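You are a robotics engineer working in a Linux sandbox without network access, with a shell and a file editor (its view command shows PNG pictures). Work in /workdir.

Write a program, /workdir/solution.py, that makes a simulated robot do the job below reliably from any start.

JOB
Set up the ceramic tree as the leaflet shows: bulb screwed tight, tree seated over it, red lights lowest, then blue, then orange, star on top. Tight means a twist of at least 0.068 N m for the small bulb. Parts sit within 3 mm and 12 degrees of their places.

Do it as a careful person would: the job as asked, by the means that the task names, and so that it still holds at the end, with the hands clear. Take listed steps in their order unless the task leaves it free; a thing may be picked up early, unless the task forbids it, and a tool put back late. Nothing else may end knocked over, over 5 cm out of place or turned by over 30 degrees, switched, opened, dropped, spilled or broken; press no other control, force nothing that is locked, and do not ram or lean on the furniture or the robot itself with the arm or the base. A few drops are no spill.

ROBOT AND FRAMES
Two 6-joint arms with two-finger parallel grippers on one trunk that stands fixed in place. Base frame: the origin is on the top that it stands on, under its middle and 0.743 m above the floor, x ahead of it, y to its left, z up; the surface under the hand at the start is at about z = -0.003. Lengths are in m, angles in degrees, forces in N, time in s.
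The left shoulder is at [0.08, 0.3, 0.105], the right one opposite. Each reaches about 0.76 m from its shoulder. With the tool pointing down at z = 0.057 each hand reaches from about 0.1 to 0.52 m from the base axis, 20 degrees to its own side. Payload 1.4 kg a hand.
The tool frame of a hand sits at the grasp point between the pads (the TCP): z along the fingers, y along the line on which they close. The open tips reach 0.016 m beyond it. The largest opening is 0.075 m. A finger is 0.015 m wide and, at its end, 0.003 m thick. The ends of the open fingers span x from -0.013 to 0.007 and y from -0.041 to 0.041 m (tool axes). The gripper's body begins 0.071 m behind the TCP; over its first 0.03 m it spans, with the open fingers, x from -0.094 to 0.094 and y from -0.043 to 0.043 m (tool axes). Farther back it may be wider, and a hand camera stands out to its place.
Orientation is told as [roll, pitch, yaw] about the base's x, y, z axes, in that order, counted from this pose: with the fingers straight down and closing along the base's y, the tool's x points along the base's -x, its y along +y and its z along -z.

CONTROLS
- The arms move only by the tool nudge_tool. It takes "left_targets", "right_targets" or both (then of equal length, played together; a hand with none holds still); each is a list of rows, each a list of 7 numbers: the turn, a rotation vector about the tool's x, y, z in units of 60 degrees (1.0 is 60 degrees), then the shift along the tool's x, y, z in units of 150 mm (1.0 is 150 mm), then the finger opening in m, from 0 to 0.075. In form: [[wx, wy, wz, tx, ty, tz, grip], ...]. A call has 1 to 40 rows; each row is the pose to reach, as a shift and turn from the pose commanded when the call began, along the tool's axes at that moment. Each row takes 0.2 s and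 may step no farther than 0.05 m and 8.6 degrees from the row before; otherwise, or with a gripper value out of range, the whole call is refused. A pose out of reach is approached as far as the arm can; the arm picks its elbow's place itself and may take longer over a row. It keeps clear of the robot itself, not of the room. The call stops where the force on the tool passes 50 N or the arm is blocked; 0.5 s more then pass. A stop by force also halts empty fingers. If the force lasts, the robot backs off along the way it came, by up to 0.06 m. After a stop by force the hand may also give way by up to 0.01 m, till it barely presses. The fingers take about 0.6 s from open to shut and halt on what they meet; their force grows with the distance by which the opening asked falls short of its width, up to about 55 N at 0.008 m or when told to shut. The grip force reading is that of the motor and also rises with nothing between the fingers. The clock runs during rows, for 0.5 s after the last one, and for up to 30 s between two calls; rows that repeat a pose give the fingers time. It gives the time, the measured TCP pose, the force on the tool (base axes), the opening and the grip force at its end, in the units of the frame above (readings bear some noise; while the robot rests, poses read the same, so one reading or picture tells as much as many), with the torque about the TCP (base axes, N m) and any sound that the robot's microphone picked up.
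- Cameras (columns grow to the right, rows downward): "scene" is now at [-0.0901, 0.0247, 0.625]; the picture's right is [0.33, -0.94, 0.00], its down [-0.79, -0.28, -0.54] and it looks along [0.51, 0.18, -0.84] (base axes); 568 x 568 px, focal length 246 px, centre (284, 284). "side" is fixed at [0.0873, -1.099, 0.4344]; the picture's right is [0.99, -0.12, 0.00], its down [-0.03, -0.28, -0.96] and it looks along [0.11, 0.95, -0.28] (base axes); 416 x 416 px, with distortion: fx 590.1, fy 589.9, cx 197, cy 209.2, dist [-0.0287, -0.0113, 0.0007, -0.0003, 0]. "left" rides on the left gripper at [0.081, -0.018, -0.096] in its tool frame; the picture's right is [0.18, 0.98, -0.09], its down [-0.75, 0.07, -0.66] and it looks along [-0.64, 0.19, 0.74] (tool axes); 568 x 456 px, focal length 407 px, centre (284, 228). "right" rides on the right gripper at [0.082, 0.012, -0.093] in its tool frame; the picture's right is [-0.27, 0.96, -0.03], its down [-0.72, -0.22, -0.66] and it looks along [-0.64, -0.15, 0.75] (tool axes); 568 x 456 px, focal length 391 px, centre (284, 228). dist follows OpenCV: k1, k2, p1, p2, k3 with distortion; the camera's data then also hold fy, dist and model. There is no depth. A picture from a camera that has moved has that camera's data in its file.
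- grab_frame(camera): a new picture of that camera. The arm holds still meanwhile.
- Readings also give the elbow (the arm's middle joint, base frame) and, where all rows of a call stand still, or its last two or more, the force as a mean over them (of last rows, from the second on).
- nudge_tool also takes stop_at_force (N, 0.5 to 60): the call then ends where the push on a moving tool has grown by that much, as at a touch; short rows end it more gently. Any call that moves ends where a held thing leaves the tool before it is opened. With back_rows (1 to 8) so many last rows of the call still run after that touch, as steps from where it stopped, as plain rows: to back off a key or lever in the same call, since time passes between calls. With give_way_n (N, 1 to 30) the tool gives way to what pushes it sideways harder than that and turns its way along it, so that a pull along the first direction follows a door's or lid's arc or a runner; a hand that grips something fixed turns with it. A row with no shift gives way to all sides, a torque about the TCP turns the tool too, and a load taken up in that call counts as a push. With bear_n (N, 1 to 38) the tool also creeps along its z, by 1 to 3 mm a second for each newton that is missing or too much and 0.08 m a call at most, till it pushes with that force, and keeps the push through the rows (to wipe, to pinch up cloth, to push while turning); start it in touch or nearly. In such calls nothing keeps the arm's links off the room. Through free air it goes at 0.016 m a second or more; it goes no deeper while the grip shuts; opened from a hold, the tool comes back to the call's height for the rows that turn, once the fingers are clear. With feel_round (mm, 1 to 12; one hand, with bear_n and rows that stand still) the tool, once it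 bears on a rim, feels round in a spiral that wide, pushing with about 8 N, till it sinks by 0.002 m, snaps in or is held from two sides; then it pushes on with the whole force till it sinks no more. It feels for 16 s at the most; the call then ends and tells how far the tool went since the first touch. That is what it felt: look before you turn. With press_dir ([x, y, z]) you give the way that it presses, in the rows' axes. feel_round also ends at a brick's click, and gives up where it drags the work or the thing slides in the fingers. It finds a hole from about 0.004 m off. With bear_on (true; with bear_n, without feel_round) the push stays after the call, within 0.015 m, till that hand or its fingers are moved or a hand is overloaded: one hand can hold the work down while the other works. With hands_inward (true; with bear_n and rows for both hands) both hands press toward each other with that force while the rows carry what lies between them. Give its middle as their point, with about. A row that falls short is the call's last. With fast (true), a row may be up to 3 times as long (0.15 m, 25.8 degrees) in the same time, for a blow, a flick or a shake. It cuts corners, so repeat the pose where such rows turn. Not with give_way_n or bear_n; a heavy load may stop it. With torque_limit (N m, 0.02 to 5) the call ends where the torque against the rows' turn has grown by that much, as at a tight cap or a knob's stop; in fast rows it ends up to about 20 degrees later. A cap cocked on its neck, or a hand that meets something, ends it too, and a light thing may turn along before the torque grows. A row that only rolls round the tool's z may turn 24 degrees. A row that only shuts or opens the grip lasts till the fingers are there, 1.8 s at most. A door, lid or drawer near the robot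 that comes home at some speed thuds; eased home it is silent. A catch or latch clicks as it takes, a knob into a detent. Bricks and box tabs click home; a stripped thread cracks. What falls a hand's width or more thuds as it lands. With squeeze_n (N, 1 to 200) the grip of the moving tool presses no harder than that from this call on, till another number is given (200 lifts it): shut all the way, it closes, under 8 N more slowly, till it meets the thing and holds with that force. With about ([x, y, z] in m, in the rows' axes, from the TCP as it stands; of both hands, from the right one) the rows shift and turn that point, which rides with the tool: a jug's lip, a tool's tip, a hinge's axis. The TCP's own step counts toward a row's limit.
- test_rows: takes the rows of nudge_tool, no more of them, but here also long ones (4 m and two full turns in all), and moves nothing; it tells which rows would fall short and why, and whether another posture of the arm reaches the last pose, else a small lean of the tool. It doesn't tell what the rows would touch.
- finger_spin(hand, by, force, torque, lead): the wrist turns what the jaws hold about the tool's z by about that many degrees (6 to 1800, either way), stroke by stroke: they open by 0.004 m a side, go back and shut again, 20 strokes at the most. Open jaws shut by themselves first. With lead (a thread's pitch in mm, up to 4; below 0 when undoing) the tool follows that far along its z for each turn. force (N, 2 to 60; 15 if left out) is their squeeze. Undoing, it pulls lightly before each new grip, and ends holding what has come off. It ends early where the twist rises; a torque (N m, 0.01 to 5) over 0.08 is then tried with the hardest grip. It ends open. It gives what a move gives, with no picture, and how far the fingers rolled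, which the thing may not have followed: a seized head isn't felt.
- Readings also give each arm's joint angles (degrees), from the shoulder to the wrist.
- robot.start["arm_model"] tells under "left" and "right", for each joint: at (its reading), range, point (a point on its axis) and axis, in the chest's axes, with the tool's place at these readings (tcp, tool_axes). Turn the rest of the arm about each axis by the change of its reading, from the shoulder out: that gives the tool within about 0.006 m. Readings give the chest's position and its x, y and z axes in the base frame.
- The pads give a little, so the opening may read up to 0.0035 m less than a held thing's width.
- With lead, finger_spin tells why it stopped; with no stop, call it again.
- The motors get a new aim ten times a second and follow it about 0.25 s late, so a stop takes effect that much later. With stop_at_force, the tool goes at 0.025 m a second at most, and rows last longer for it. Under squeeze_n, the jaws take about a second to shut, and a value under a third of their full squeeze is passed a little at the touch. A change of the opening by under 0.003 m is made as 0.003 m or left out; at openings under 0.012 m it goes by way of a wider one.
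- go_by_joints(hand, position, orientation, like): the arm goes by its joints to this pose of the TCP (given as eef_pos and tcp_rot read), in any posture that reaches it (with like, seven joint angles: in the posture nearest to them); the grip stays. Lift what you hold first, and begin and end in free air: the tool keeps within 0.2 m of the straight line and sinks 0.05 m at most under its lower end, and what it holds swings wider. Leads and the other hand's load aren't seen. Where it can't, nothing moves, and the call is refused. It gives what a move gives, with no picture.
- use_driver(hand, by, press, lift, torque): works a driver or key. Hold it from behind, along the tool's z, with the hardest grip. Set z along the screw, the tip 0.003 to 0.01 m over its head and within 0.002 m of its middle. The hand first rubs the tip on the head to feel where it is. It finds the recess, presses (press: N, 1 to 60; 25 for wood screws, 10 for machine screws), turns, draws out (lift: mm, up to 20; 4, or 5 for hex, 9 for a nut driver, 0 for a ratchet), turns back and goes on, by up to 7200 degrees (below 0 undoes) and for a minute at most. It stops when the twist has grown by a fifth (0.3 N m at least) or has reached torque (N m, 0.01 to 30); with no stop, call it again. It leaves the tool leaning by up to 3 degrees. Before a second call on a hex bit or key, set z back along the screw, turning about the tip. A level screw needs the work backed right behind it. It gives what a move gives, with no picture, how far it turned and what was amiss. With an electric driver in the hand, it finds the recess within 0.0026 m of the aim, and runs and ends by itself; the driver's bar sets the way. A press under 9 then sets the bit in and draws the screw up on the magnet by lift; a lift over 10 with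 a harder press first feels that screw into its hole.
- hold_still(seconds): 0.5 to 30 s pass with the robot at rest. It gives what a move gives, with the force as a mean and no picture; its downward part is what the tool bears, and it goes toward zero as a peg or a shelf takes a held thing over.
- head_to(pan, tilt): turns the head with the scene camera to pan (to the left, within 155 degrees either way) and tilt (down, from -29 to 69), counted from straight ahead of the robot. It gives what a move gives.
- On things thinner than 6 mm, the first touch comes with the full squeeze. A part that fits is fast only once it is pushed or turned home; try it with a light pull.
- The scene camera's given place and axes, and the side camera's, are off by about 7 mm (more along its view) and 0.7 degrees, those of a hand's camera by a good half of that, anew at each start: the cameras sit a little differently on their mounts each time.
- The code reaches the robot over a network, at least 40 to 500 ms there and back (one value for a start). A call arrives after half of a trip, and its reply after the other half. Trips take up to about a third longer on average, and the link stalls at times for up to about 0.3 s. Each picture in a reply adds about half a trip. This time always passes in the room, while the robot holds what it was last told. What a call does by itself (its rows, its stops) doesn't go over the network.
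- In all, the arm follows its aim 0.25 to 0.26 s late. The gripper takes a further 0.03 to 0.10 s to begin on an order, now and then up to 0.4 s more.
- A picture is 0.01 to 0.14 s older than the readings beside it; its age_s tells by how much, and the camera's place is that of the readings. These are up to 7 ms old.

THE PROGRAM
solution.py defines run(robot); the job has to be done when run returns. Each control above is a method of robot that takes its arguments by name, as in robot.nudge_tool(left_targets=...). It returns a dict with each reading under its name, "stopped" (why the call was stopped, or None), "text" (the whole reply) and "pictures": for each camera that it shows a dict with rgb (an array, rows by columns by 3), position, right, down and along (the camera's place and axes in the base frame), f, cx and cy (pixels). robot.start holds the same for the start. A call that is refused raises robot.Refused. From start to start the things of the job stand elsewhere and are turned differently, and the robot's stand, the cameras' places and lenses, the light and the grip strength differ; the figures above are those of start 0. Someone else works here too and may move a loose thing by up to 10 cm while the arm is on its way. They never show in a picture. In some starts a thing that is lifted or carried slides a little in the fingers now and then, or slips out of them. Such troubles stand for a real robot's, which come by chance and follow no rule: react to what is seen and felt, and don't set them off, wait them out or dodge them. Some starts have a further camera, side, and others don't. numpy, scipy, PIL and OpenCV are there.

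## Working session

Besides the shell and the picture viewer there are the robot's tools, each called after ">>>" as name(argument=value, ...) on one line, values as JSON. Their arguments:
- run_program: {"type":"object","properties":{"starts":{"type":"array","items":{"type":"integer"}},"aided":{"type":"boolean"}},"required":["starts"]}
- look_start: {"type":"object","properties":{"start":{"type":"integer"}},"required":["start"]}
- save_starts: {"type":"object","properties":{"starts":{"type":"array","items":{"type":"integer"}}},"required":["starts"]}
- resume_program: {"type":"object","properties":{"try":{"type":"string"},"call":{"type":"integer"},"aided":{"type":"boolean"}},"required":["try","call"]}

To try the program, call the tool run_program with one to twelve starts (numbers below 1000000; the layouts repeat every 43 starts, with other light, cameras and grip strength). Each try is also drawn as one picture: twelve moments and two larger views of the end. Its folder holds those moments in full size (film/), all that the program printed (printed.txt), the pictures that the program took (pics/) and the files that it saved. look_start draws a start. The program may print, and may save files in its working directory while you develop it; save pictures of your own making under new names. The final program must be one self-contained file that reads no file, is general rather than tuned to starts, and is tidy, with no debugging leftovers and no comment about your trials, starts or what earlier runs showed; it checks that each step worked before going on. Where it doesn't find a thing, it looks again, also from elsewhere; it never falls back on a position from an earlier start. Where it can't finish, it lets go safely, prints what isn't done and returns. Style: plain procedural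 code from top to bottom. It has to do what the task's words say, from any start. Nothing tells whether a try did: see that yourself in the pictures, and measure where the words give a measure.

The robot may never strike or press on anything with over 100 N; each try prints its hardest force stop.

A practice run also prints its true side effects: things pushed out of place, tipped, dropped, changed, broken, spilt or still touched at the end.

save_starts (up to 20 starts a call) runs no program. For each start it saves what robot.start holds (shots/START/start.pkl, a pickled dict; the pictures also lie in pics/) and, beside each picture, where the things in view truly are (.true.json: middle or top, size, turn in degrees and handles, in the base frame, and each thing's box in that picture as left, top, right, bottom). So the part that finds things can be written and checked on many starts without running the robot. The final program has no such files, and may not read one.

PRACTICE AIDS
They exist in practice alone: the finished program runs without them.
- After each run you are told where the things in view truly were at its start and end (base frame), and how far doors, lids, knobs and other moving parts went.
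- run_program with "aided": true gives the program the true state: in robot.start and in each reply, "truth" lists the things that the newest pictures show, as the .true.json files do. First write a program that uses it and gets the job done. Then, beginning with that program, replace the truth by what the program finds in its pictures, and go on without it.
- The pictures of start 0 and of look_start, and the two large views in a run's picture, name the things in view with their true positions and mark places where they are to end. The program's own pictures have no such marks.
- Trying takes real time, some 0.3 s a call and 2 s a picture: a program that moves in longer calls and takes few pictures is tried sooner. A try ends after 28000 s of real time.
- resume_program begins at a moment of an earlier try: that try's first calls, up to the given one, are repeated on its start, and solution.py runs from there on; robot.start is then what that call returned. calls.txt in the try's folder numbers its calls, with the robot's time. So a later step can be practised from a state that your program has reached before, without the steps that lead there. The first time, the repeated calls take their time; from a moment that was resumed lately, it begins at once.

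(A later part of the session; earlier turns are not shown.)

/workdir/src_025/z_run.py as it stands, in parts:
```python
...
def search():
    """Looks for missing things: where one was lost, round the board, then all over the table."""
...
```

```bash
cd /workdir && cat src/g_move.py src/z_run.py
```

```text
# ---------------------------------------------------------------- moving
# A joint stops short of its aim because of friction. That lag is learnt and added to each aim.

STIFFNESS = np.array([80, 85, 52, 10, 10, 10])  # N m for a radian


def friction(hand, q):
    loads = np.abs(joint_loads(q, S.arm[hand].weight))
    return ((0.27, 0.3, 0.3, 0.45, 0.55, 0.55) + (0, 0.1, 0.09, 0.35, 0.7, 0) * loads) * DEG


def droop(hand, q):
    """How far the joints give under the weight that the hand holds."""
    return S.arm[hand].weight * levers(q) / STIFFNESS


def pull_of(hand):
    """How far each joint is short of where it would be without friction."""
    arm = S.arm[hand]
    return told_joints(hand, arm.aim) + droop(hand, arm.joints) - arm.joints


def told_joints(hand, T):
    return plain_joints(shift(*shoulder(hand)), T)


def told_pose(hand, q):
    return plain_links(shift(*shoulder(hand)), q)[-1]


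def note(reply):
    S.reply = reply
    for hand in SIDE:
        note_joints(hand, reply)
    return reply


def reset_aim(hand):
    """Makes the arm's aim known again, after a call that ended early or moved by itself."""
    T = told_pose(hand, S.arm[hand].joints)
    angles = Rotation.from_matrix(T[:3, :3] * (-1, 1, -1)).as_euler("xyz", degrees=True)
    S.arm[hand].aim = T
    try:
        note(S.robot.go_by_joints(hand=hand, position=T[:3, 3].tolist(), orientation=angles.tolist()))
    except S.robot.Refused as e:
        print("REFUSED", e)  # DEV


def send(hand, aims, still=1, pace=1.0, **options):
    """Runs the arm's aim through these joint angles. False if the call ended early."""
    arm = S.arm[hand]
    poses = []
    for a, b in zip([told_joints(hand, arm.aim)] + list(aims), aims):
        for count in range(1, 200):
            T = told_pose(hand, np.linspace(a, b, count + 1))
            steps = move_size(inv(T[:-1]) @ T[1:])
            if length(steps[:, :3]).max() < 0.045 * pace and length(steps[:, 3:]).max() < 8 * DEG * pace ** 0.5:
                break
        poses += list(T[1:])
    poses += poses[-1:] * still
    for first in range(0, len(poses), 20):
        rows = move_size(inv(arm.aim) @ np.array(poses[first:first + 20]))
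        rows = np.c_[rows[:, 3:] / (60 * DEG), rows[:, :3] / 0.15, np.full(len(rows), arm.grip)]
        reply = note(S.robot.nudge_tool(**{hand + "_targets": rows.tolist()}, **options))
        arm.aim = poses[first:first + 20][-1]
        if reply["stopped"] or "out of reach" in reply["text"]:
            for each in SIDE:  # a stop sets back the aims of both arms
                reset_aim(each)
            return False
    return True


def follow(hand, way, lead=1.0, free=True, **options):
    """Takes the joints along a list of postures, with each aim ahead by the joint's lag."""
    arm, six = S.arm[hand], np.arange(6)
    start, ahead, ways, aims = arm.joints, 0.8 * pull_of(hand), np.zeros(6), []
    if np.abs(way[-1] - start).max() > 10 * DEG:
        arm.lag = arm.usual_lag.copy()
    for a, b in zip([start] + list(way), way):
        moving = np.abs(b - a) > 0.015 * DEG
        ways = np.where(moving, np.sign(b - a), ways)
        lag = ways * arm.lag[(ways > 0).astype(int), six] * friction(hand, b) * lead
        turned_back = np.abs((lag - ahead) * moving).max() > 0.5 * DEG
        ahead = np.where(moving, lag, ahead)
        aims += [q + ahead - droop(hand, q) for q in ([a, b] if turned_back else [b])]
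    done = send(hand, aims, **options)
    if done and free:
        if arm.weight:
            give = levers(arm.joints) / STIFFNESS * (np.abs(arm.joints - start) > 0.3 * DEG)
            arm.weight = np.clip(arm.weight + give @ (ahead - pull_of(hand)) / (give @ give + 2e-5), 1, 12)
        lag = pull_of(hand) * ways / friction(hand, arm.joints)
        for j in np.flatnonzero(ways):
            k, went = int(ways[j] > 0), (arm.joints[j] - start[j]) * ways[j]
            if went < 0.06 * DEG:
                arm.lag[k, j] = np.clip(lag[j] + 0.05, arm.lag[k, j], 3)
            elif moving[j]:
                arm.lag[k, j] += 0.5 * (np.clip(lag[j], -0.5, 3) - arm.lag[k, j])
                arm.usual_lag[k, j] += 0.15 * (np.clip(lag[j], 0, 2.2) - arm.usual_lag[k, j])
    return done


JOINT_SETS = np.array(list(itertools.product((0, 1), repeat=6)), float)[1:]


def miss_of(T, goal, point):
    """How far a point of the tool, and the tool's turn, are from those at the goal (base axes)."""
    turned = Rotation.from_matrix(goal[:3, :3] @ np.swapaxes(T[..., :3, :3], -1, -2)).as_rotvec()
    return np.concatenate([point_of(goal, point) - point_of(T, point), turned], -1)


def edge_to(hand, goal, point, within, degrees=1.5, tries=5, free=True):
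    """Brings a point of the tool to within (x, y, z) mm of its place, using the joints that do so most surely."""
    arm, allowed = S.arm[hand], np.r_[np.ones(3) * within * MM, np.ones(3) * degrees * DEG]
    for attempt in range(tries + 1):
        misses = miss_of(tool_at(hand, arm.joints + 1e-5 * np.eye(7, 6, -1)), goal, point) / allowed
        if length(misses[0]) < 1 or attempt == tries:
            return length(misses[0]) < 1.5
        J = (misses[0] - misses[1:]).T / 1e-5
        used = J * JOINT_SETS[:, None]
        steps = np.linalg.solve(np.swapaxes(used, 1, 2) @ used + np.eye(6) / (12 * DEG) ** 2,
                                (misses[0] @ used)[..., None])[..., 0]
        going_on = pull_of(hand) * np.sign(steps) > 0.4 * friction(hand, arm.joints)
        scatter = np.where(going_on, 0.1, 0.16) * DEG * JOINT_SETS
        best = (((misses[0] - steps @ J.T) ** 2).sum(1) + scatter ** 2 @ (J ** 2).sum(0)
                + 1e6 * (joint_room(hand, arm.joints + steps) < min(joint_room(hand, arm.joints), 0))).argmin()
        if not follow(hand, [arm.joints + steps[best]], np.where(going_on[best], 1, 0.9), free, pace=0.4):
            return False



# ---------------------------------------------------------------- the job

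def get_ready():
    """Lifts both hands straight out of the work, measures how their cameras sit, and looks over the table."""
    first_view = take_picture("scene")
    for hand in SIDE:
        reset_aim(hand)
        raised = S.arm[hand].joints + np.array([0, -25, -3, 0, 0, 0]) * DEG
        raised[3] = 86 * DEG
        follow(hand, [raised, parked(hand)], pace=0.7)
        for opening in (0.04, 0.075):
            set_grip(hand, opening)
            find_fingers(hand)
    S.overview = keep_view(scan_table(None))
    find_bottles(S.overview)
    find_bottles(first_view)
    find_bottles(scan_table(-25))


def learn_arm(hand):
    """Looks at the big things from a few postures, so that the filter knows the arm's faults before it works."""
    for kinds in (LANDMARKS, ["base"], ["board"]):
        points = np.concatenate([marks_of(the(kind)) for kind in kinds])
        with contextlib.suppress(Trouble):
            go_and_look(points, (0.19, 0.28), [], hands=[hand], gap=0.04)


def sits_in(thing, seat):
    """Whether a thing is within 3 mm and 12 degrees of a seat."""
    T = inv(seat_pose(seat)) @ pose_of(thing)
    if thing.kind == "bulb":  # anywhere along its thread
        T[2, 3] -= np.clip(T[2, 3], -0.009, 0.002)
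    turned = abs(wrap(heading(T[:, 0]), np.pi / 2)) if thing.kind in ("star", "tree") else 0
    return thing.on not in SIDE and length(T[:3, 3]) < 0.003 and np.hypot(angle_between(T[:3, 2], UP), turned) < 12 * DEG


def still_to_do(kind):
    """The things of a kind that are in no seat, and the seats that are empty."""
    things, seats = all_of(kind), seats_for(kind)
    return ([thing for thing in things if not any(sits_in(thing, seat) for seat in seats)],
            [seat for seat in seats if not any(sits_in(thing, seat) for thing in things)])


def lose(thing):
    """Gives up a thing's place, so that it is searched for anew."""
    S.log("lost", thing.kind, thing.number)  # DEV
    if thing.kind in LANDMARKS:
        for hand in SIDE:
            park(hand)
    else:
        middle = spot_on(thing, (0, 0, MIDDLE[thing.kind]))
        S.lost_at.append(middle)
        if thing.on in all_of("tree", "base"):  # it may still be there, so the arms go on keeping clear of it
            S.ghosts.append((thing.kind, rod(middle, middle, MIDDLE[thing.kind] * MM)))
    forget(thing)


def check_on(thing):
    """Looks at a thing from other sides; it counts as lost unless two views show it."""
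    tree, earlier, shown = the("tree"), [], 0
    thing.checked, thing.misses = True, 0
    if thing.kind in LANDMARKS and not (tree.on and thing in (tree, tree.on)):
        return lose(thing)
    unsettle(thing, 400 * wobble(thing) + doubt_of(2, 2, middle_of(thing)) * (thing is tree))
    while len(earlier) < 3 + shown and shown < 2:
        shown += bool(go_and_look(marks_of(thing), (0.16, 0.24), earlier, thing, steep=(25, 75)).shown[thing])
    S.log("check_on", thing.kind, thing.number, shown, len(earlier))  # DEV
    if shown < 2 and not riders(thing) and not (thing.kind == "bulb" and S.tight):
        lose(thing)
    thing.misses = 0


def search():
    """Looks for missing things: where one was lost, round the board, then all over the table."""
    for place in S.lost_at[::-1]:
        survey(place, 0.14, 7)
    survey(pose_of(the("board"))[:3, 3], 0.17, 3 if S.lost_at else 10)
    S.lost_at = []
    survey(np.array([0.3, 0, 0]), 0.5, 30)
    S.ghosts = [ghost for ghost in S.ghosts if ghost[0] in missing()]


def inspect():
    """Looks round the tree till each light and the star has been seen once more."""
    unseen, earlier = all_of("star", *LIGHTS), []
    points = np.array([spot_on(thing, (0, 0, 1.8 * MIDDLE[thing.kind])) for thing in unseen])
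    while unseen and len(earlier) < 5:
        shown = go_and_look(points, (0.17, 0.26), earlier, steep=(25, 80)).shown
        unseen = [thing for thing in unseen if not shown[thing]]
    S.log("inspect", len(earlier), [thing.number for thing in unseen])  # DEV
    for thing in unseen:
        check_on(thing)
    S.inspected = True


def recover():
    """After a mishap: gets the hand clear, and finds out what has become of the thing that it worked on."""
    hand, thing = S.at_work
    arm, S.at_work = S.arm[hand], None
    thing.tries += 1
    if thing.on == hand and not is_holding(hand, thing):
        ride_on(thing, None)
    if thing.on == hand:
        unsettle(thing, 200 * wobble(thing))
    else:
        thing.misses = MISSES
        unload(hand)
        if arm.grip == 0:
            set_grip(hand, max(arm.width + TO_TAKE, 0.022))
    try:
        lift_off(hand, LIFT[thing.kind] if thing.on == hand else 0.022)
    finally:
        S.arm[OTHER[hand]].busy = []


MISSES = 3  # so many pictures in a row against a thing's place call for a closer look


def take_stock():
    """Finds all things at first, and later those that aren't where they were."""
    for thing in all_of(*LANDMARKS):
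        if thing.misses >= MISSES:
            check_on(thing)
    find_landmarks()
    for thing in list(S.things):
        if thing.misses >= MISSES and thing.kind not in LANDMARKS:
            check_on(thing)
    if not S.surveyed:
        correct_room(S.overview)
        for hand in SIDE:
            learn_arm(hand)
    if S.lost_at or not S.surveyed:
        S.surveyed = True
        search()


def go_on_with(thing):
    """After a mishap with a thing that is still held: tries once more to seat it, or sets it down to begin anew."""
    seats = still_to_do(thing.kind)[1]
    due = next(kind for kind in ORDER if still_to_do(kind)[1])
    if thing.kind == due != "tree" and thing.tries % 3 and thing.misses < MISSES and seats[0].on.misses < 2:
        move = next_move([thing], seats)
        if move.cost < AWKWARD:
            return carry_out(move)
    put_aside(thing.on, thing)
    thing.misses = MISSES
    the("base").sure &= thing.kind != "tree"


def get_on_with(move):
    """Carries out a move, unless its thing lies in so tight a place that it is better pushed out first."""
    thing, cost = move.thing, move.cost + 5 * min(move.thing.tries, 2)
    if cost > 1.5 * AWKWARD and spot_on(thing, (0, 0, MIDDLE[thing.kind]))[2] < table_height() + 0.03:
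        push_cost, *how = best_push(thing)
        if push_cost < cost - EXTRA_MOVE:
            return push(thing, *how)
    if not np.isfinite(cost):
        lose(thing)
        raise Trouble("no way was found to take the %s to its place" % thing.kind)
    carry_out(move)


def do_next():
    """Does the next piece of the job; False if there is none that can be done."""
    for thing in riders("left") + riders("right"):
        go_on_with(thing)
        return True
    take_stock()
    for kind in ORDER:
        loose, seats = still_to_do(kind)
        doubtful = [thing for thing in loose if not thing.checked]
        if doubtful:
            check_on(doubtful[0])
        elif seats and loose:
            get_on_with(move_for_tree() if kind == "tree" else next_move(loose, seats))
        elif seats:
            search()
            return bool(still_to_do(kind)[0])
        elif kind == "bulb" and not S.tight:
            screw_in()
        else:
            continue
        return True
    if S.inspected:
        return False
    inspect()
    return True


def finish():
    """Sets down what is held, takes the hands away, and tells what isn't done."""
    for hand in SIDE:
        with contextlib.suppress(Trouble):
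            for thing in riders(hand):
                put_aside(hand, thing)
    for hand in SIDE:
        with contextlib.suppress(Trouble):
            park(hand)
    undone = ["%d x %s not in place" % (len(still_to_do(kind)[1]), kind) for kind in ORDER if still_to_do(kind)[1]]
    undone += ["bulb not tight"] * (not S.tight)
    print("Not done: " + ", ".join(undone) if undone else "The tree is set up.")


def run(robot):
    begin(robot)
    get_ready()
    mishaps = 0
    for _ in range(110):
        S.snap("next")  # DEV
        try:
            if S.at_work:
                recover()
            if mishaps == 9 or not do_next():
                break
            mishaps = 0
        except Exception as trouble:
            S.log("TROUBLE", trouble if isinstance(trouble, Trouble) else traceback.format_exc())  # DEV
            print("Mishap:", trouble)
            mishaps = min(mishaps + 1, 9)
    finish()
```

```bash
cd /workdir && cat src/k_grasp.py && cat src/a_head.py && cat tr.sh mk.sh && ls -d tries/025* 2>/dev/null || ls | head -50
```

```text
# ---------------------------------------------------------------- choosing how to hold a thing and where to take it
# A hold is the tool's pose in the thing's frame. Costs are in rough units; inf means that it can't be done.

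LIFT = {"tree": 0.07, "star": 0.022, "bulb": 0.024, **dict.fromkeys(LIGHTS, 0.022)}  # how far it goes straight up
LENGTH = {"bulb": GLASS[-1][1], **dict.fromkeys(LIGHTS, HEAD[-1][1])}
TO_TAKE, TO_LET_GO = 0.010, 0.006  # how much wider than a thing the fingers open
STAR_SPAN = 44.1  # between its two side points
EXTRA_MOVE, AWKWARD = 2.5, 12


def width_of(kind, hold):
    if kind == "star" and abs(hold[0, 1]) > 0.7:
        return STAR_SPAN * MM * size()
    return (LENGTH[kind] if kind in LENGTH and abs(hold[2, 1]) > 0.7 else 2 * GIRTH[kind]) * MM * size()


def holds_for(kind):
    """Holds across a thing, with each lean of the tool, and end to end, with their costs."""
    spots = {  # height on the thing, turn about it, x and z of the point between the pads, cost
        "tree": [(176, spin, 0, 5, 0) for spin in range(0, 90, 10)], "bulb": [(32, 0, 0, 8, 0), (32, 0, 0, 11, 0.5)],
        "star": [(41, 0, 0, 7, 0), (46, 0, 0, 10, 0.4), (45.7, 90, 1, 11.5, 3)],
    }.get(kind, [(21, 0, 1, 10, 0), (23, 0, 1, 11.5, 0.3), (25, 0, 1, 12.5, 1.2), (20, 0, -1, 12.5, 0.4), (20, 0, 3, 12.5, 0.4)])
    holds, costs = [], []
    for (height, spin, x, z, cost), lean in itertools.product(spots, range(-130, 131, 10)):
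        holds.append(shift(0, 0, height * MM * size()) @ turn(2, spin * DEG) @ turn(1, np.pi + lean * DEG)
                     @ shift(-x * MM, 0, -z * MM))
        end_on = np.exp(-((lean - 38) / 14) ** 2) * (kind in LENGTH)  # the camera would look along its axis
        costs.append(cost + 1.5 * end_on + 0.004 * abs(lean) + 2 * (kind == "bulb" and lean != 0))
    for (x, z, cost), way in itertools.product([(0, 11, 3), (3, 12, 3.5), (-1, 13, 3.7)] * (kind in LENGTH), (1, -1)):
        holds.append(shift(0, 0, LENGTH[kind] * MM * size() / 2) @ turn(0, way * np.pi / 2)
                     @ shift(-x * MM, 0, -z * MM))
        costs.append(cost)
    return np.array(holds), np.array(costs)


def spins_for(kind, T, giving):
    """The turns about its own axis that make no difference to a thing at the pose T; the first one levels it."""
    step = {"star": (180, 90), "tree": (90, 90)}.get(kind, (15, 7.5))[giving]
    return turn(2, heading(T[2]) * (kind in LENGTH) + np.arange(0, 360, step) * DEG)


def work_cost(hand, tools, opening, lift, without, sights):
    """What it costs to go down to, and up from, each pose of the tool, while seeing some points."""
    shape, tools = tools.shape[:-2], tools.reshape(-1, 4, 4)
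    raised = shift(0, 0, np.array([0, 0.5, 1]) * lift)[:, None] @ tools
    q = joints_for(hand, raised)
    room = joint_room(hand, q).min(0)
    cost = np.where(room > DEG, 1.5 * np.clip(1 - room / (14 * DEG), 0, 1) ** 2 + 3 * (room < 4 * DEG), np.inf)
    things = things_solids(without)
    for level, solids in [(0, things), (2, things), (1, things), (0, room_solids(hand))]:
        left = np.flatnonzero(np.isfinite(cost))
        if len(left):
            gap = clearance(hand, q[level, left], solids, opening, tip_slack=0.007, far=0.01) / MM
            brushing = (gap < 1.2) * (AWKWARD + 2 * (1.2 - gap))
            cost[left] += np.where(gap > -5, (np.maximum(9 - gap, 0) / 5.5) ** 2 + brushing, np.inf)
    left = np.flatnonzero(np.isfinite(cost))
    if len(left):
        cost[left] += 1 - in_sight(hand, raised[2, left], sights, opening, things).mean(1)
    return cost.reshape(shape)


def cost_table(kind, T, holds, without, giving):
    """The cost of taking a thing from the pose T, or of giving it up there, by hand, hold and spin."""
    tools = T @ spins_for(kind, T, giving) @ holds[:, None]
    heights = (165, 187) if kind == "tree" else (13, 16) if giving else (13, 1.5 * MIDDLE[kind])
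    sights = carry(T, lathe([(4, z) for z in heights], count=3) * MM * size())
    openings = np.array([width_of(kind, hold) for hold in holds]) + (TO_LET_GO if giving else TO_TAKE)
    table = np.zeros((2,) + tools.shape[:2])
    for (k, hand), opening in itertools.product(enumerate(SIDE), set(openings)):
        table[k, openings == opening] = work_cost(hand, tools[openings == opening], opening, LIFT[kind], without, sights)
    flat = np.maximum(angle_between(tools[..., :3, 2], -UP) / DEG - 55, 0)  # from the side a hole is harder to hit
    return table + 0.1 * flat


def seat_pose(seat):
    return footing(seat, S.x)


def seats_for(kind):
    """The places where things of this kind belong."""
    if kind in ("bulb", "tree"):
        on, places = the("base"), [(0, 0, 29.5 if kind == "tree" else 36)]
    else:
        on, places = the("tree"), [(x, y, z - STEM[-1][1]) for x, y, z in CUPS.get(kind, [(0, 0, 187)])]
    return [Record(name=(kind, k), on=on, anchor=shift(*np.array(place) * MM)) for k, place in enumerate(places)]


def free_spots(thing):
    """Places where there is room for a thing, so near to the work or to its own place that they are on the table."""
    home = (thing.taken_from if thing.on in SIDE else pose_of(thing))[:3, 3] * (1, 1, 0)
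    table = [rod(pose_of(the("board"))[:3, 3], pose_of(the("base"))[:3, 3], 0.25), rod(home, home, 0.06)]
    spots = GRID[::3, ::3].reshape(-1, 3)
    spots = spots[(spots[:, 0] > 0.14) & (length(spots) < 0.55) & (gap_at(spots, table) < 0)]
    solids = things_solids([thing]) + room_solids("left") + room_solids("right")
    return spots[gap_at(spots + UP * (table_height() + 0.01), solids) > (0.09 if thing.kind == "tree" else 0.05)]


def stops_for(thing):
    """Places where a thing can be put down in order to take it anew: holes of the board, free spots on the table."""
    kind, board, stops = thing.kind, the("board"), []
    for x, y, z in {"tree": [], "bulb": [BULB_HOLE], "star": HOLES + [STAR_HOLE]}.get(kind, HOLES):
        if gap_at(spot_on(board, (x, y, z + 10)), things_solids([thing, board])) > 0.016:
            stops.append(Record(name=None, on=board, anchor=shift(x * MM, y * MM, (z - STEM[-1][1]) * MM)))
    lying = shift(0, 0, GIRTH[kind] * MM * size()) @ turn(0, np.pi / 2) @ shift(0, 0, -MIDDLE[kind] * MM)
    for x, y, _ in S.random.permutation(free_spots(thing))[:24]:
        T = shift(x, y, 0) @ turn(2, S.random.uniform(0, 2 * np.pi))
        stops.append(Record(name=None, on=None, anchor=T if kind == "tree" else T @ lying))
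    return stops


def hold_on(thing):
    return inv(pose_of(thing)) @ tool_at(thing.on)


def plan_moves(thing, seats, stops=()):
    """For each seat, the first move on the cheapest way there, by up to two stops."""
    kind = thing.kind
    holds, hold_costs = holds_for(kind)
    spins = spins_for(kind, pose_of(thing), False)
    if thing.on in SIDE:
        holds, hold_costs = np.r_[holds, [hold_on(thing)]], np.r_[hold_costs, 0]
        taking = np.full((2, len(holds), 1), np.inf)
        taking[list(SIDE).index(thing.on), -1] = 0
    else:
        taking = cost_table(kind, pose_of(thing), holds, [thing], False)
        tools = pose_of(thing) @ spins @ holds[:, None]
        for hand, tool in thing.failed:  # what went wrong before is not tried again so soon
            taking[list(SIDE).index(hand)] += 2 * np.exp(-((tools - tool)[..., :3, :3] ** 2).sum((-1, -2)) / 0.8)
    places = list(seats) + list(stops)
    giving = np.array([cost_table(kind, seat_pose(place), holds, [thing], bool(place.name)).min(2) for place in places])
    for hand, hold in thing.missed:
        giving[:len(seats), list(SIDE).index(hand)] += 5 * np.exp(-((holds - hold)[:, 2, :3] ** 2).sum(-1) / 0.15)
    first = (taking.min(2) + hold_costs + giving).reshape(len(places), -1)
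    first += [[0 if place.name else 2 * apart(seat_pose(place), pose_of(thing))] for place in places]
    step = (giving[:, None] + giving + hold_costs).min((2, 3)) + EXTRA_MOVE
    step[:len(seats)] = np.inf
    np.fill_diagonal(step, 0)
    total = first.min(1)[:, None] + (step[:, :, None] + step).min(1)
    moves = []
    for goal in range(len(seats)):
        place = total[:, goal].argmin()
        hand, hold = divmod(first[place].argmin(), len(holds))
        moves.append(Record(thing=thing, cost=total[place, goal], hand=list(SIDE)[hand], to=places[place],
                            hold=spins[taking[hand, hold].argmin()] @ holds[hold], seat=seats[goal]))
    return moves


def share_out(things, seats):
    """Straight moves that give each thing a seat of its own as cheaply as can be, the cheapest first."""
    moves = [plan_moves(thing, seats) for thing in things]
    costs = np.array([[min(move.cost, 7 + 0.001 * min(move.cost, 99)) for move in row] for row in moves])
    chosen = [moves[i][j] for i, j in zip(*linear_sum_assignment(costs))]
    return sorted(chosen, key=lambda move: min(move.cost, 7) + 2 * move.thing.tries)


def taking_cost(thing, without=()):
    holds, hold_costs = holds_for(thing.kind)
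    return (cost_table(thing.kind, pose_of(thing), holds, [thing, *without], False).min((0, 2)) + hold_costs).min()


def apart(a, b):
    """The level distance between two poses."""
    return length((a - b)[:2, 3])


def move_aside(thing, other, distance):
    """The cheapest move that takes a thing this far from another one."""
    stops = [stop for stop in stops_for(thing) if apart(seat_pose(stop), pose_of(other)) > distance
             and apart(seat_pose(stop), pose_of(the("base"))) > 0.15]
    moves = plan_moves(thing, stops) if stops else []
    return min(moves, key=lambda move: move.cost + EXTRA_MOVE * (move.to.on is None), default=Record(cost=np.inf))


def next_move(things, seats):
    """The next move toward filling the seats; where none is good, one that makes room."""
    moves = []
    for move in share_out(things, seats):
        if move.cost > 4.5:
            move = plan_moves(move.thing, [move.seat], stops_for(move.thing))[0]
        if move.cost < AWKWARD:
            return move
        moves.append(move)
    for thing in things if things[0].on not in SIDE else ():
        reach = {other: 0.2 if other.kind == "tree" else 0.08 for other in all_of(*ORDER)
                 if other is not thing and other.on in (None, the("board"))}
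        near = sorted((other for other in reach if apart(pose_of(other), pose_of(thing)) < reach[other]),
                      key=lambda other: apart(pose_of(other), pose_of(thing)) / reach[other])
        if taking_cost(thing, near) < taking_cost(thing) - EXTRA_MOVE:
            for other in near:
                move = move_aside(other, thing, reach[other])
                if move.cost < AWKWARD:
                    return move
    return min(moves, key=lambda move: move.cost)


FINGERTIP = np.array([0.0015, 0, 0.014])


def best_push(thing):
    """The cost, the hand, the tool's first pose and the shift by which to push a thing out of a tight place."""
    middle, balls = spot_on(thing, (0, 0, MIDDLE[thing.kind])), balls_of(thing.kind, pose_of(thing))
    ground = table_height() + BOARD[2] * MM * size() * over_board(middle)
    walls = things_solids([thing] + [the("board")] * int(over_board(middle))) + room_solids("left") + room_solids("right")
    tools = (turn(2, np.arange(0, 360, 20) * DEG)[:, None, None] @ turn(0, np.array([-25, 0, 25]) * DEG)[:, None]
             @ turn(1, np.arange(130, 231, 20) * DEG)).reshape(-1, 4, 4) @ shift(*-FINGERTIP)
    tools = shift(0, 0, ground + 0.002 - (carry(tools, FINGER_BALLS[:, :3])[..., 2] - FINGER_BALLS[:, 3]).min(1)) @ tools
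    anchor, pose, best = thing.anchor, pose_of(thing), (np.inf,)
    for way in turn(2, heading(pose[:, 2]) + np.arange(0, 360, 30) * DEG)[:, :3, 0]:
        back = ((middle - balls[:, :3]) @ way + balls[:, 3]).max() + 0.011
        first = shift(*(middle - back * way)[:2], 0) @ tools
        gaps = [(gap_at(balls[:, :3] + k * 0.01 * way, walls) - balls[:, 3]).min() for k in range(6)]
        for far in (far for far in (2, 5) if min(gaps[:far + 1]) > min(gaps[0], 0) - 0.002):
            thing.anchor = anchor @ shift(*far * 0.01 * way @ pose[:3, :3])
            after, thing.anchor = min(taking_cost(thing), 40) + S.random.uniform(0, 2), anchor
            for hand in SIDE:
                cost = after + sum(work_cost(hand, shift(*way * step) @ first, 0.003, 0.022, [thing], middle[None])
                                   for step in (0, far * 0.01 + 0.008)) / 2
                if cost.min() < best[0]:
                    best = cost.min(), hand, first[cost.argmin()], way * (far * 0.01 + 0.008)
    S.log("best push", best[0])  # DEV
    return best


def move_for_tree():
    """Seats the tree, but first takes away what would then be hard to get at under its branches."""
    tree, seat = the("tree"), seats_for("tree")[0]
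    near = [thing for thing in all_of("star", *LIGHTS) if apart(pose_of(thing), seat_pose(seat)) < 0.15]
    if tree.on is None:
        before, tree.on, tree.anchor = tree.anchor, seat.on, seat.anchor
        hemmed_in = [thing for thing in near if taking_cost(thing) > 3]
        tree.on, tree.anchor = None, before
        for thing in hemmed_in:
            move = move_aside(thing, seat.on, 0.15)
            if move.cost < AWKWARD:
                return move
    return next_move([tree], [seat])

"""Sets up the ceramic tree: bulb, tree, red, blue and orange lights, star."""
import contextlib
import functools
import itertools

import cv2
import numpy as np
from scipy import ndimage
from scipy.optimize import linear_sum_assignment
from scipy.spatial import ConvexHull
from scipy.spatial.transform import Rotation

MM = 0.001
DEG = np.pi / 180
UP = np.array([0.0, 0.0, 1.0])
SIDE = {"left": 1, "right": -1}
OTHER = {"left": "right", "right": "left"}


class Record:
    """Some named values."""

    def __init__(self, **values):
        vars(self).update(values)


class Trouble(Exception):
    """A step did not go as planned."""


S = Record()  # all that is known about the robot and the room


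#!/bin/bash
# tr.sh RUN [context] : troubles of a run
for d in /workdir/runs/$1*; do echo "== $(basename $d) $(tail -n1 $d/log.txt)"; grep -v SNAP $d/log.txt | grep -B${2:-0} -E 'TROUBLE|!!|Error|lost|no watch|File' | grep -v '^--' | cut -c1-200; done
#!/bin/bash
# mk.sh [max steps, snapshot paths...] : dev build
cd /workdir; cat src/*.py dev_rec.py > solution.py
if [ -n "$1" ]; then echo "STEPS_MAX=$1" >> solution.py; shift; echo "RESUME=[$(for p in "$@"; do echo -n "'/workdir/$p',"; done)]" >> solution.py; fi
[ -f dev_extra.py ] && cat dev_extra.py >> solution.py
python -c "import solution"
P.json
armfit.py
armfit2.py
ba.pkl
ba.py
cal.pkl
cal1.py
cal1.txt
cmp.py
cr.py
crop.py
dev_collect.py
dev_fine.py
dev_rec.py
dev_shapes.py
dry.py
dv.py
e1.py
ed.py
ekf_test.py
fake.py
feas.py
fingerfit.py
fit_all.py
hist.py
lg.sh
lib.py
lib0.py
log.pkl
mk.sh
mont.py
pics
plot.py
probe.pkl
rp.py
runs
scene_test.py
scratch
shots
show_fits.py
solution.py
src
src_016
src_018
src_020
src_021
src_025
st2.py
start0
```

```bash
cd /workdir && for s in 11 14 17; do echo == $s; grep -v SNAP runs/025_start$s/log.txt | grep -B22 -m1 -E 'TROUBLE' | cut -c1-190; done
```

```text
== 11
227 402s p50     [0.2,0.6,8.2] [-0.3,-1.2,5.8,-0.2,0.3,-0.2]
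230 405s p51 stroke 810 squeeze 15.7 twist 0.0575 idle 0.0188 height 29.6
244 425s p52     [-0.5,0.2,14.2] [1.0,-0.0,4.9,0.1,-0.1,-1.1]
247 428s p53 stroke 840 squeeze 22 twist 0.145 idle 0.0188 height 29.6
252 438s p54 settle base left -32
255 447s p55 settle base left -33
255 447s p55 move tree 1 left ('tree', 0) cost 0.416 lean -30
269 466s p59 take tree 1 miss [0.4,0.2,2.8,0.7,-0.4,-0.1]
270 467s p59   width 22.5 20.1 force 41.6
287 492s p67   bring tree 60 [0.1,-1.0,1.2] slip [-0.2,0.6,-1.2,0.1,0.2,-0.3] [1.3,0.2,-1.0] 2.35
291 496s p69   bring tree 35 [2.2,1.4,0.3] slip [0.7,0.8,-1.3,0.2,-0.1,-0.3] [0.7,-2.0,-1.7] 2.35
295 500s p71   bring tree 13 [-1.9,1.4,0.1] slip [2.2,1.2,-1.4,0.4,-0.6,-0.3] [0.9,-0.5,-0.6] 2.35
300 505s p73   bring tree 13 [-0.8,0.6,-1.1] slip [2.2,1.3,-1.4,0.4,-0.6,-0.3] [0.3,-0.8,-2.1] 2.35
303 508s p75   bring tree 5 [-0.6,0.4,-0.1] slip [2.8,1.4,-1.4,0.4,-0.8,-0.3] [0.7,-2.0,-1.9] 2.35
307 511s p77   bring tree 0 [1.0,-0.3,0.4] slip [2.5,1.4,-1.5,0.4,-0.8,-0.3] [-1.2,-0.9,-2.2] 2.35
316 521s p81 put tree [-0.4,-0.2,-0.6,0.1,0.1,0.0]
316 521s p81 move red 28 left ('red', 0) cost 0.92 lean 10
327 544s p85 take red 28 miss [0.3,-0.1,-0.3,0.3,0.1,-0.2]
328 547s p85   width 11.3 12 force 19.6
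337 561s p89   bring red 15 [-0.0,0.1,-1.2] slip [1.1,-0.9,0.4,-1.7,-2.0,0.9] [-0.6,0.2,1.3] 
341 566s p90   bring red 8 [3.0,1.0,-2.1] slip [1.1,-0.9,0.5,-1.8,-2.1,1.0] [-0.7,0.1,3.7] 
345 570s p91   bring red 1.5 [1.8,1.8,-4.2] slip [1.0,-0.9,0.5,-1.8,-2.0,0.9] [1.7,0.0,5.7] 
349 574s p92 TROUBLE the tree is not seen where it was
== 14
255 459s p68 move tree 1 left ('tree', 0) cost 0.16 lean -40
264 469s p72 take tree 1 miss [0.1,-0.1,-0.9,0.5,-0.9,0.4]
265 471s p72   width 22 21.7 force 40.4
282 494s p80   bring tree 60 [0.2,0.0,-0.9] slip [1.0,0.2,0.0,0.1,-0.1,0.2] [1.4,-1.1,-0.2] 1.88
286 498s p82   bring tree 35 [-1.0,0.6,-2.0] slip [1.2,0.1,0.1,0.1,-0.2,0.2] [0.6,-0.5,-0.9] 1.88
290 501s p84   bring tree 13 [0.3,-0.0,-0.2] slip [1.1,0.1,0.1,0.0,-0.2,0.2] [0.5,-0.2,-0.5] 1.88
293 503s p86   bring tree 5 [-1.1,0.2,1.0] slip [1.2,0.1,0.1,0.0,-0.2,0.2] [1.7,0.6,-0.2] 1.88
296 506s p88   bring tree 0 [-0.2,-0.3,-0.4] slip [1.1,0.1,0.1,0.0,-0.2,0.2] [-0.5,0.7,-1.6] 1.88
305 514s p92 put tree [0.9,-0.4,-0.7,0.1,-0.1,-0.1]
305 514s p92 move red 24 left ('red', 0) cost 0.542 lean 10
316 537s p96 take red 24 miss [-0.7,0.6,-0.0,0.3,0.1,-0.2]
317 539s p96   width 12.5 13 force 17.5
327 555s p100   bring red 15 [0.1,-0.4,-0.4] slip [1.4,-0.9,-0.3,-0.7,-1.0,-0.1] [-0.4,0.4,0.9] 
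329 557s p101   bring red 8 [-0.6,-0.0,-0.7] slip [1.5,-0.9,-0.3,-0.7,-1.1,-0.2] [-0.3,1.0,2.1] 
331 559s p102   bring red 1.5 [-0.3,-0.1,-1.0] slip [1.5,-0.8,-0.4,-0.6,-1.2,0.0] [0.8,-1.0,1.1] 
336 565s p104 put red [-0.1,0.0,0.5,0.7,-1.0,0.4]
336 565s p104 move red 51 left ('red', 2) cost 0.682 lean 10
347 582s p108 take red 51 miss [0.3,0.0,-0.9,0.2,-0.2,-0.1]
348 585s p108   width 12.5 13 force 20.2
360 601s p112   bring red 15 [-0.3,-0.0,1.2] slip [2.5,0.9,-4.7,-1.3,-0.6,0.4] [-0.9,0.4,0.8] 
362 603s p113   bring red 8 [0.6,-0.4,0.7] slip [2.7,1.0,-4.9,-1.4,-0.8,0.6] [-0.2,-1.0,2.5] 
366 607s p114   bring red 1.5 [0.5,-0.4,-4.0] slip [2.8,1.0,-5.1,-1.4,-0.9,0.8] [0.2,-2.3,5.4] 
370 611s p115 TROUBLE the tree is not seen where it was
== 17
582 937s p96     [-0.1,0.1,15.4] [0.5,-1.6,4.0,-0.2,0.3,-0.4]
585 940s p97 stroke 1852 squeeze 28 twist 0.0787 idle 0.0375 height 29.2
600 963s p98     [1.1,0.5,16.4] [0.7,-1.2,2.5,-0.2,0.3,-0.5]
603 966s p99 stroke 1882 squeeze 28 twist 0.0788 idle 0.0375 height 29.1
617 988s p100     [0.9,-0.4,14.5] [0.6,-1.2,4.1,-0.0,0.3,-0.3]
620 991s p101 stroke 1912 squeeze 28 twist 0.0875 idle 0.0375 height 29.2
635 1014s p102     [1.5,-0.2,15.8] [0.7,-1.3,2.8,-0.2,0.5,-0.6]
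638 1018s p103 stroke 1942 squeeze 28 twist 0.0963 idle 0.0375 height 29.2
653 1040s p104     [0.9,-0.1,15.2] [0.9,-1.1,3.6,-0.2,0.3,-0.6]
656 1044s p105 stroke 1972 squeeze 28 twist 0.0587 idle 0.0375 height 29.2
673 1069s p106     [0.8,-0.5,15.8] [0.4,-1.2,3.2,-0.2,0.3,-0.9]
676 1072s p107 stroke 2002 squeeze 28 twist 0.0813 idle 0.0375 height 29.1
691 1095s p108     [0.2,0.2,15.5] [0.8,-1.4,4.0,-0.3,0.3,-0.9]
694 1098s p109 stroke 2033 squeeze 28 twist 0.101 idle 0.0375 height 29.1
709 1121s p110     [1.0,0.6,15.5] [0.5,-1.5,3.5,-0.1,0.0,-0.7]
712 1124s p111 stroke 2063 squeeze 28 twist 0.106 idle 0.0375 height 29.1
726 1146s p112     [-0.2,-0.1,14.5] [0.8,-0.9,3.3,-0.1,0.1,-0.6]
729 1149s p113 stroke 2093 squeeze 28 twist 0.095 idle 0.0375 height 29.1
743 1171s p114     [0.1,-1.0,15.3] [0.7,-1.1,3.6,-0.0,-0.1,-0.5]
746 1174s p115 stroke 2123 squeeze 28 twist 0.0712 idle 0.0375 height 29.1
760 1195s p116     [0.9,-0.7,15.7] [0.7,-1.2,3.3,-0.1,-0.0,-0.7]
763 1199s p117 stroke 2153 squeeze 28 twist 0.0975 idle 0.0375 height 29.1
764 1202s p117 TROUBLE the bulb does not get tight
```

```bash
cd /workdir && python st2.py 025; python st2.py 021; cat st2.py
```

```text
-70 watch/none needed ok,bad [2, 0]  no watch ok,bad [1, 0]
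-60 watch/none needed ok,bad [4, 0]  no watch ok,bad [0, 0]
-50 watch/none needed ok,bad [4, 0]  no watch ok,bad [1, 0]
-40 watch/none needed ok,bad [36, 0]  no watch ok,bad [4, 0]
-30 watch/none needed ok,bad [11, 0]  no watch ok,bad [1, 0]
-10 watch/none needed ok,bad [8, 0]  no watch ok,bad [0, 0]
0 watch/none needed ok,bad [21, 0]  no watch ok,bad [0, 0]
10 watch/none needed ok,bad [24, 0]  no watch ok,bad [0, 0]
20 watch/none needed ok,bad [6, 0]  no watch ok,bad [0, 0]
50 watch/none needed ok,bad [3, 0]  no watch ok,bad [0, 0]
60 watch/none needed ok,bad [6, 0]  no watch ok,bad [0, 0]
70 watch/none needed ok,bad [2, 0]  no watch ok,bad [0, 0]
021_start13 move red 5 left ('red', 0) cost 0.887 lean 10 
021_start21 move orange 13 right ('orange', 2) cost 1.58 lean -80 nowatch
021_start21 move orange 13 right ('orange', 2) cost 0.459 lean -85 nowatch
021_start21 move orange 13 right ('orange', 2) cost 0.541 lean -85 nowatch
021_start21 move orange 13 right ('orange', 2) cost 1.22 lean -80 nowatch
021_start21 move orange 13 right ('orange', 2) cost 0.484 lean -81 nowatch
021_start21 move orange 13 right ('orange', 2) cost 0.41 lean -82 nowatch
021_start21 move orange 13 right ('orange', 2) cost 2.56 lean -80 nowatch
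021_start21 move orange 13 right ('orange', 2) cost 0.325 lean -82 nowatch
021_start21 move orange 13 right ('orange', 2) cost 0.416 lean -83 nowatch
021_start21 move orange 13 right ('orange', 2) cost 4.33 lean -80 nowatch
021_start21 move orange 13 right ('orange', 2) cost 0.642 lean -81 nowatch
021_start21 move orange 13 right ('orange', 2) cost 0.599 lean -81 nowatch
021_start21 move orange 13 right ('orange', 2) cost 3.34 lean -60 nowatch
021_start8 move orange 46 right ('orange', 0) cost 1.62 lean -70 
-80 watch/none needed ok,bad [0, 0]  no watch ok,bad [0, 12]
-70 watch/none needed ok,bad [7, 1]  no watch ok,bad [0, 0]
-60 watch/none needed ok,bad [1, 0]  no watch ok,bad [1, 1]
-50 watch/none needed ok,bad [7, 0]  no watch ok,bad [0, 0]
-40 watch/none needed ok,bad [26, 0]  no watch ok,bad [2, 0]
-30 watch/none needed ok,bad [13, 0]  no watch ok,bad [0, 0]
-10 watch/none needed ok,bad [7, 0]  no watch ok,bad [0, 0]
0 watch/none needed ok,bad [17, 0]  no watch ok,bad [0, 0]
10 watch/none needed ok,bad [24, 1]  no watch ok,bad [0, 0]
20 watch/none needed ok,bad [7, 0]  no watch ok,bad [0, 0]
30 watch/none needed ok,bad [1, 0]  no watch ok,bad [0, 0]
50 watch/none needed ok,bad [1, 0]  no watch ok,bad [0, 0]
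60 watch/none needed ok,bad [1, 0]  no watch ok,bad [0, 0]
80 watch/none needed ok,bad [1, 0]  no watch ok,bad [0, 0]
import glob,re,collections,sys
C=collections.Counter()
for r in sys.argv[1:]:
  for f in sorted(glob.glob(f'runs/{r}_*/log.txt')):
    for blk in open(f).read().split('SNAP'):
        m=re.search(r"move (red|blue|orange|star) \d+ (\w+) (\(.*\)|None) cost (\S+) lean (-?\d+)",blk)
        if m and 'bring' in blk and m[3]!='None':
            l=int(round(int(m[5])/10)*10); bad='does not go' in blk or 'RIM' in blk
            C[l,'no watch' in blk,bad]+=1
            if bad: print(f.split('/')[1],m[0][:60],'nowatch'*('no watch' in blk))
for l in range(-130,131,10):
    r=[C[l,w,b] for w in (0,1) for b in (0,1)]
    if sum(r): print(l,'watch/none needed ok,bad',r[:2],' no watch ok,bad',r[2:])
```

```bash
cd /workdir && cat > st3.py <<'E'
import glob,re,sys,numpy as np
rows=[]
for r in sys.argv[1:]:
  for f in sorted(glob.glob(f'runs/{r}_*/log.txt')):
    for blk in open(f).read().split('SNAP'):
        m=re.search(r"move (red|blue|orange|star) \d+ (\w+) (\(.*\)|None) cost (\S+) lean (-?\d+)",blk)
        if not m or m[3]=='None': continue
        L=re.findall(r"(\d+) \d+s p\d+ +bring \w+ (\S+) (\[.*?\]) slip (\[.*?\]) (\[.*?\])",blk)
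        bad='TROUBLE' in blk or 'RIM' in blk
        f0=None
        for c,l,mi,sl,fo in L:
            mi,sl,fo=map(eval,(mi,sl,fo))
            if float(l)==15: f0=fo[2]
            rows.append((f.split('/')[1],m[1],int(m[5]),float(l),np.hypot(*mi[:2]),mi[2],fo[2],fo[2]-f0,bad,np.linalg.norm(sl[:3])))
for l in (15,8,1.5):
    R=[r for r in rows if r[3]==l and not r[8]]
    A=np.array([r[4:8] for r in R])
    print(l,len(R)); print(np.percentile(A,[0,2,10,50,90,98,100],axis=0).round(1).T)
for r in rows:
    if r[3]<15 and (r[4]>2 or r[5]<-2 or r[7]>3): print(r[:4],np.round(r[4:8],1),r[8],round(r[9],1))
E
python st3.py 020 025
```

```text
15 231
[[ 0.1  0.1  0.2  0.5  1.   1.9  3.9]
 [-3.7 -1.4 -0.9  0.2  1.3  2.9  4.6]
 [-2.6 -1.2 -0.6  0.6  1.4  2.2  2.7]
 [ 0.   0.   0.   0.   0.   0.   0. ]]
8 206
[[ 0.   0.1  0.2  0.4  0.9  1.6  3.3]
 [-4.7 -2.1 -1.1 -0.2  1.   1.5  4.4]
 [-2.1 -1.  -0.2  0.9  1.8  2.3  3. ]
 [-3.8 -1.6 -0.8  0.3  1.5  2.1  3.8]]
1.5 205
[[ 0.   0.1  0.1  0.4  1.   1.7  4. ]
 [-3.1 -2.7 -1.4 -0.1  0.8  1.4  1.6]
 [-1.5 -0.5  0.3  1.1  2.3  3.7  4.5]
 [-3.3 -1.4 -0.6  0.5  1.9  3.4  4.2]]
('020_start1', 'red', 20, 1.5) [ 1.8 -1.2  4.5  3.7] False 2.1
('020_start12', 'blue', -70, 1.5) [ 0.6 -6.6  3.   3.3] True 1.6
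('020_start12', 'blue', -70, 1.5) [ 0.7 -6.4  4.5  4.8] True 1.6
('020_start28', 'red', 60, 1.5) [ 0.7 -0.4  2.3  3.1] False 5.9
('020_start28', 'blue', 70, 8.0) [ 0.6 -2.9  1.1  1.9] False 3.8
('020_start28', 'blue', 70, 8.0) [ 0.6 -2.1  1.3  2.1] False 3.8
('020_start28', 'orange', 70, 8.0) [ 0.3 -2.6  1.8  2.6] True 1.0
('020_start28', 'orange', 70, 8.0) [ 0.2 -2.6  1.5  2.3] True 1.2
('020_start28', 'orange', 71, 1.5) [ 0.1 -2.3  1.2  1. ] True 1.3
('020_start28', 'orange', 71, 1.5) [ 0.1 -2.4  0.5  0.3] True 1.2
('020_start28', 'orange', 71, 1.5) [0.7 0.7 2.8 3.2] False 1.2
('020_start28', 'orange', 60, 1.5) [ 0.9 -1.6  3.7  4.2] False 2.9
('020_start9', 'blue', 10, 1.5) [ 2.3 -3.1  5.6  4.2] True 8.0
('020_start9', 'blue', 10, 1.5) [ 3.  -2.8  6.1  4.7] True 7.9
('020_start9', 'orange', 70, 1.5) [ 0.5 -3.7  0.   0.1] True 3.1
('020_start9', 'orange', 70, 1.5) [ 0.7 -3.7  0.7  0.8] True 3.4
('025_start10', 'red', 50, 1.5) [ 1.3 -2.7  2.   1.3] False 3.6
('025_start10', 'red', 50, 1.5) [ 1.1 -2.8  1.8  1.1] False 3.6
('025_start10', 'blue', 50, 1.5) [ 0.7 -2.7  1.6  1. ] False 2.8
('025_start10', 'blue', 50, 1.5) [ 0.8 -2.9  1.2  0.6] False 3.0
('025_start11', 'red', 10, 8.0) [ 3.2 -2.1  3.7  2.4] True 1.5
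('025_start11', 'red', 10, 1.5) [ 2.5 -4.2  5.7  4.4] True 1.4
('025_start11', 'orange', -40, 1.5) [ 0.4 -2.4 -0.5 -2.7] False 0.7
('025_start11', 'orange', -40, 1.5) [ 4.  -0.2 -1.1 -3.3] False 3.8
('025_start14', 'red', 10, 1.5) [ 0.6 -4.   5.4  4.6] True 5.9
('025_start14', 'red', 60, 1.5) [ 0.9 -0.8  2.   3.4] False 3.5
('025_start16', 'blue', 0, 1.5) [ 2.2 -1.1  0.8  0.4] False 2.3
('025_start17', 'red', 10, 1.5) [ 2.4 -1.4  0.8  0.2] False 2.3
('025_start17', 'red', 20, 8.0) [4.6 6.6 1.1 0.1] True 8.9
('025_start17', 'red', 20, 1.5) [ 2.  -2.3  2.1  1.1] True 9.4
('025_start17', 'red', 20, 1.5) [ 4.  -2.2  3.9  2.9] True 9.5
('025_start17', 'red', 20, 1.5) [ 4.1 -2.1  3.2  2.2] True 9.6
('025_start2', 'orange', 20, 8.0) [ 2.  -0.5  1.2  0.4] False 1.3
('025_start23', 'blue', -10, 1.5) [ 0.1 -2.1  1.5  0.4] False 0.6
('025_start23', 'blue', -10, 1.5) [ 0.1 -2.3  0.8 -0.3] False 0.6
('025_start23', 'blue', -10, 8.0) [ 1.2 -3.3  0.6  1.8] False 0.9
('025_start23', 'orange', -40, 8.0) [ 3.3 -4.7  1.1 -0.6] False 1.2
('025_start4', 'red', 0, 1.5) [ 0.2 -3.1  0.8  0.6] False 0.6
('025_start6', 'blue', 20, 8.0) [ 2.3 -2.2  1.4  1. ] False 3.1
('025_start6', 'blue', 20, 1.5) [ 1.4 -1.7  4.2  3.8] False 3.6
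('025_start6', 'orange', -30, 8.0) [ 0.2 -0.2  2.6  3.8] False 1.0
('025_start6', 'orange', -30, 1.5) [ 0.1 -1.8  2.7  3.9] False 1.0
('025_start7', 'orange', -60, 1.5) [ 0.7 -2.4 -0.1 -0.6] False 3.0
```

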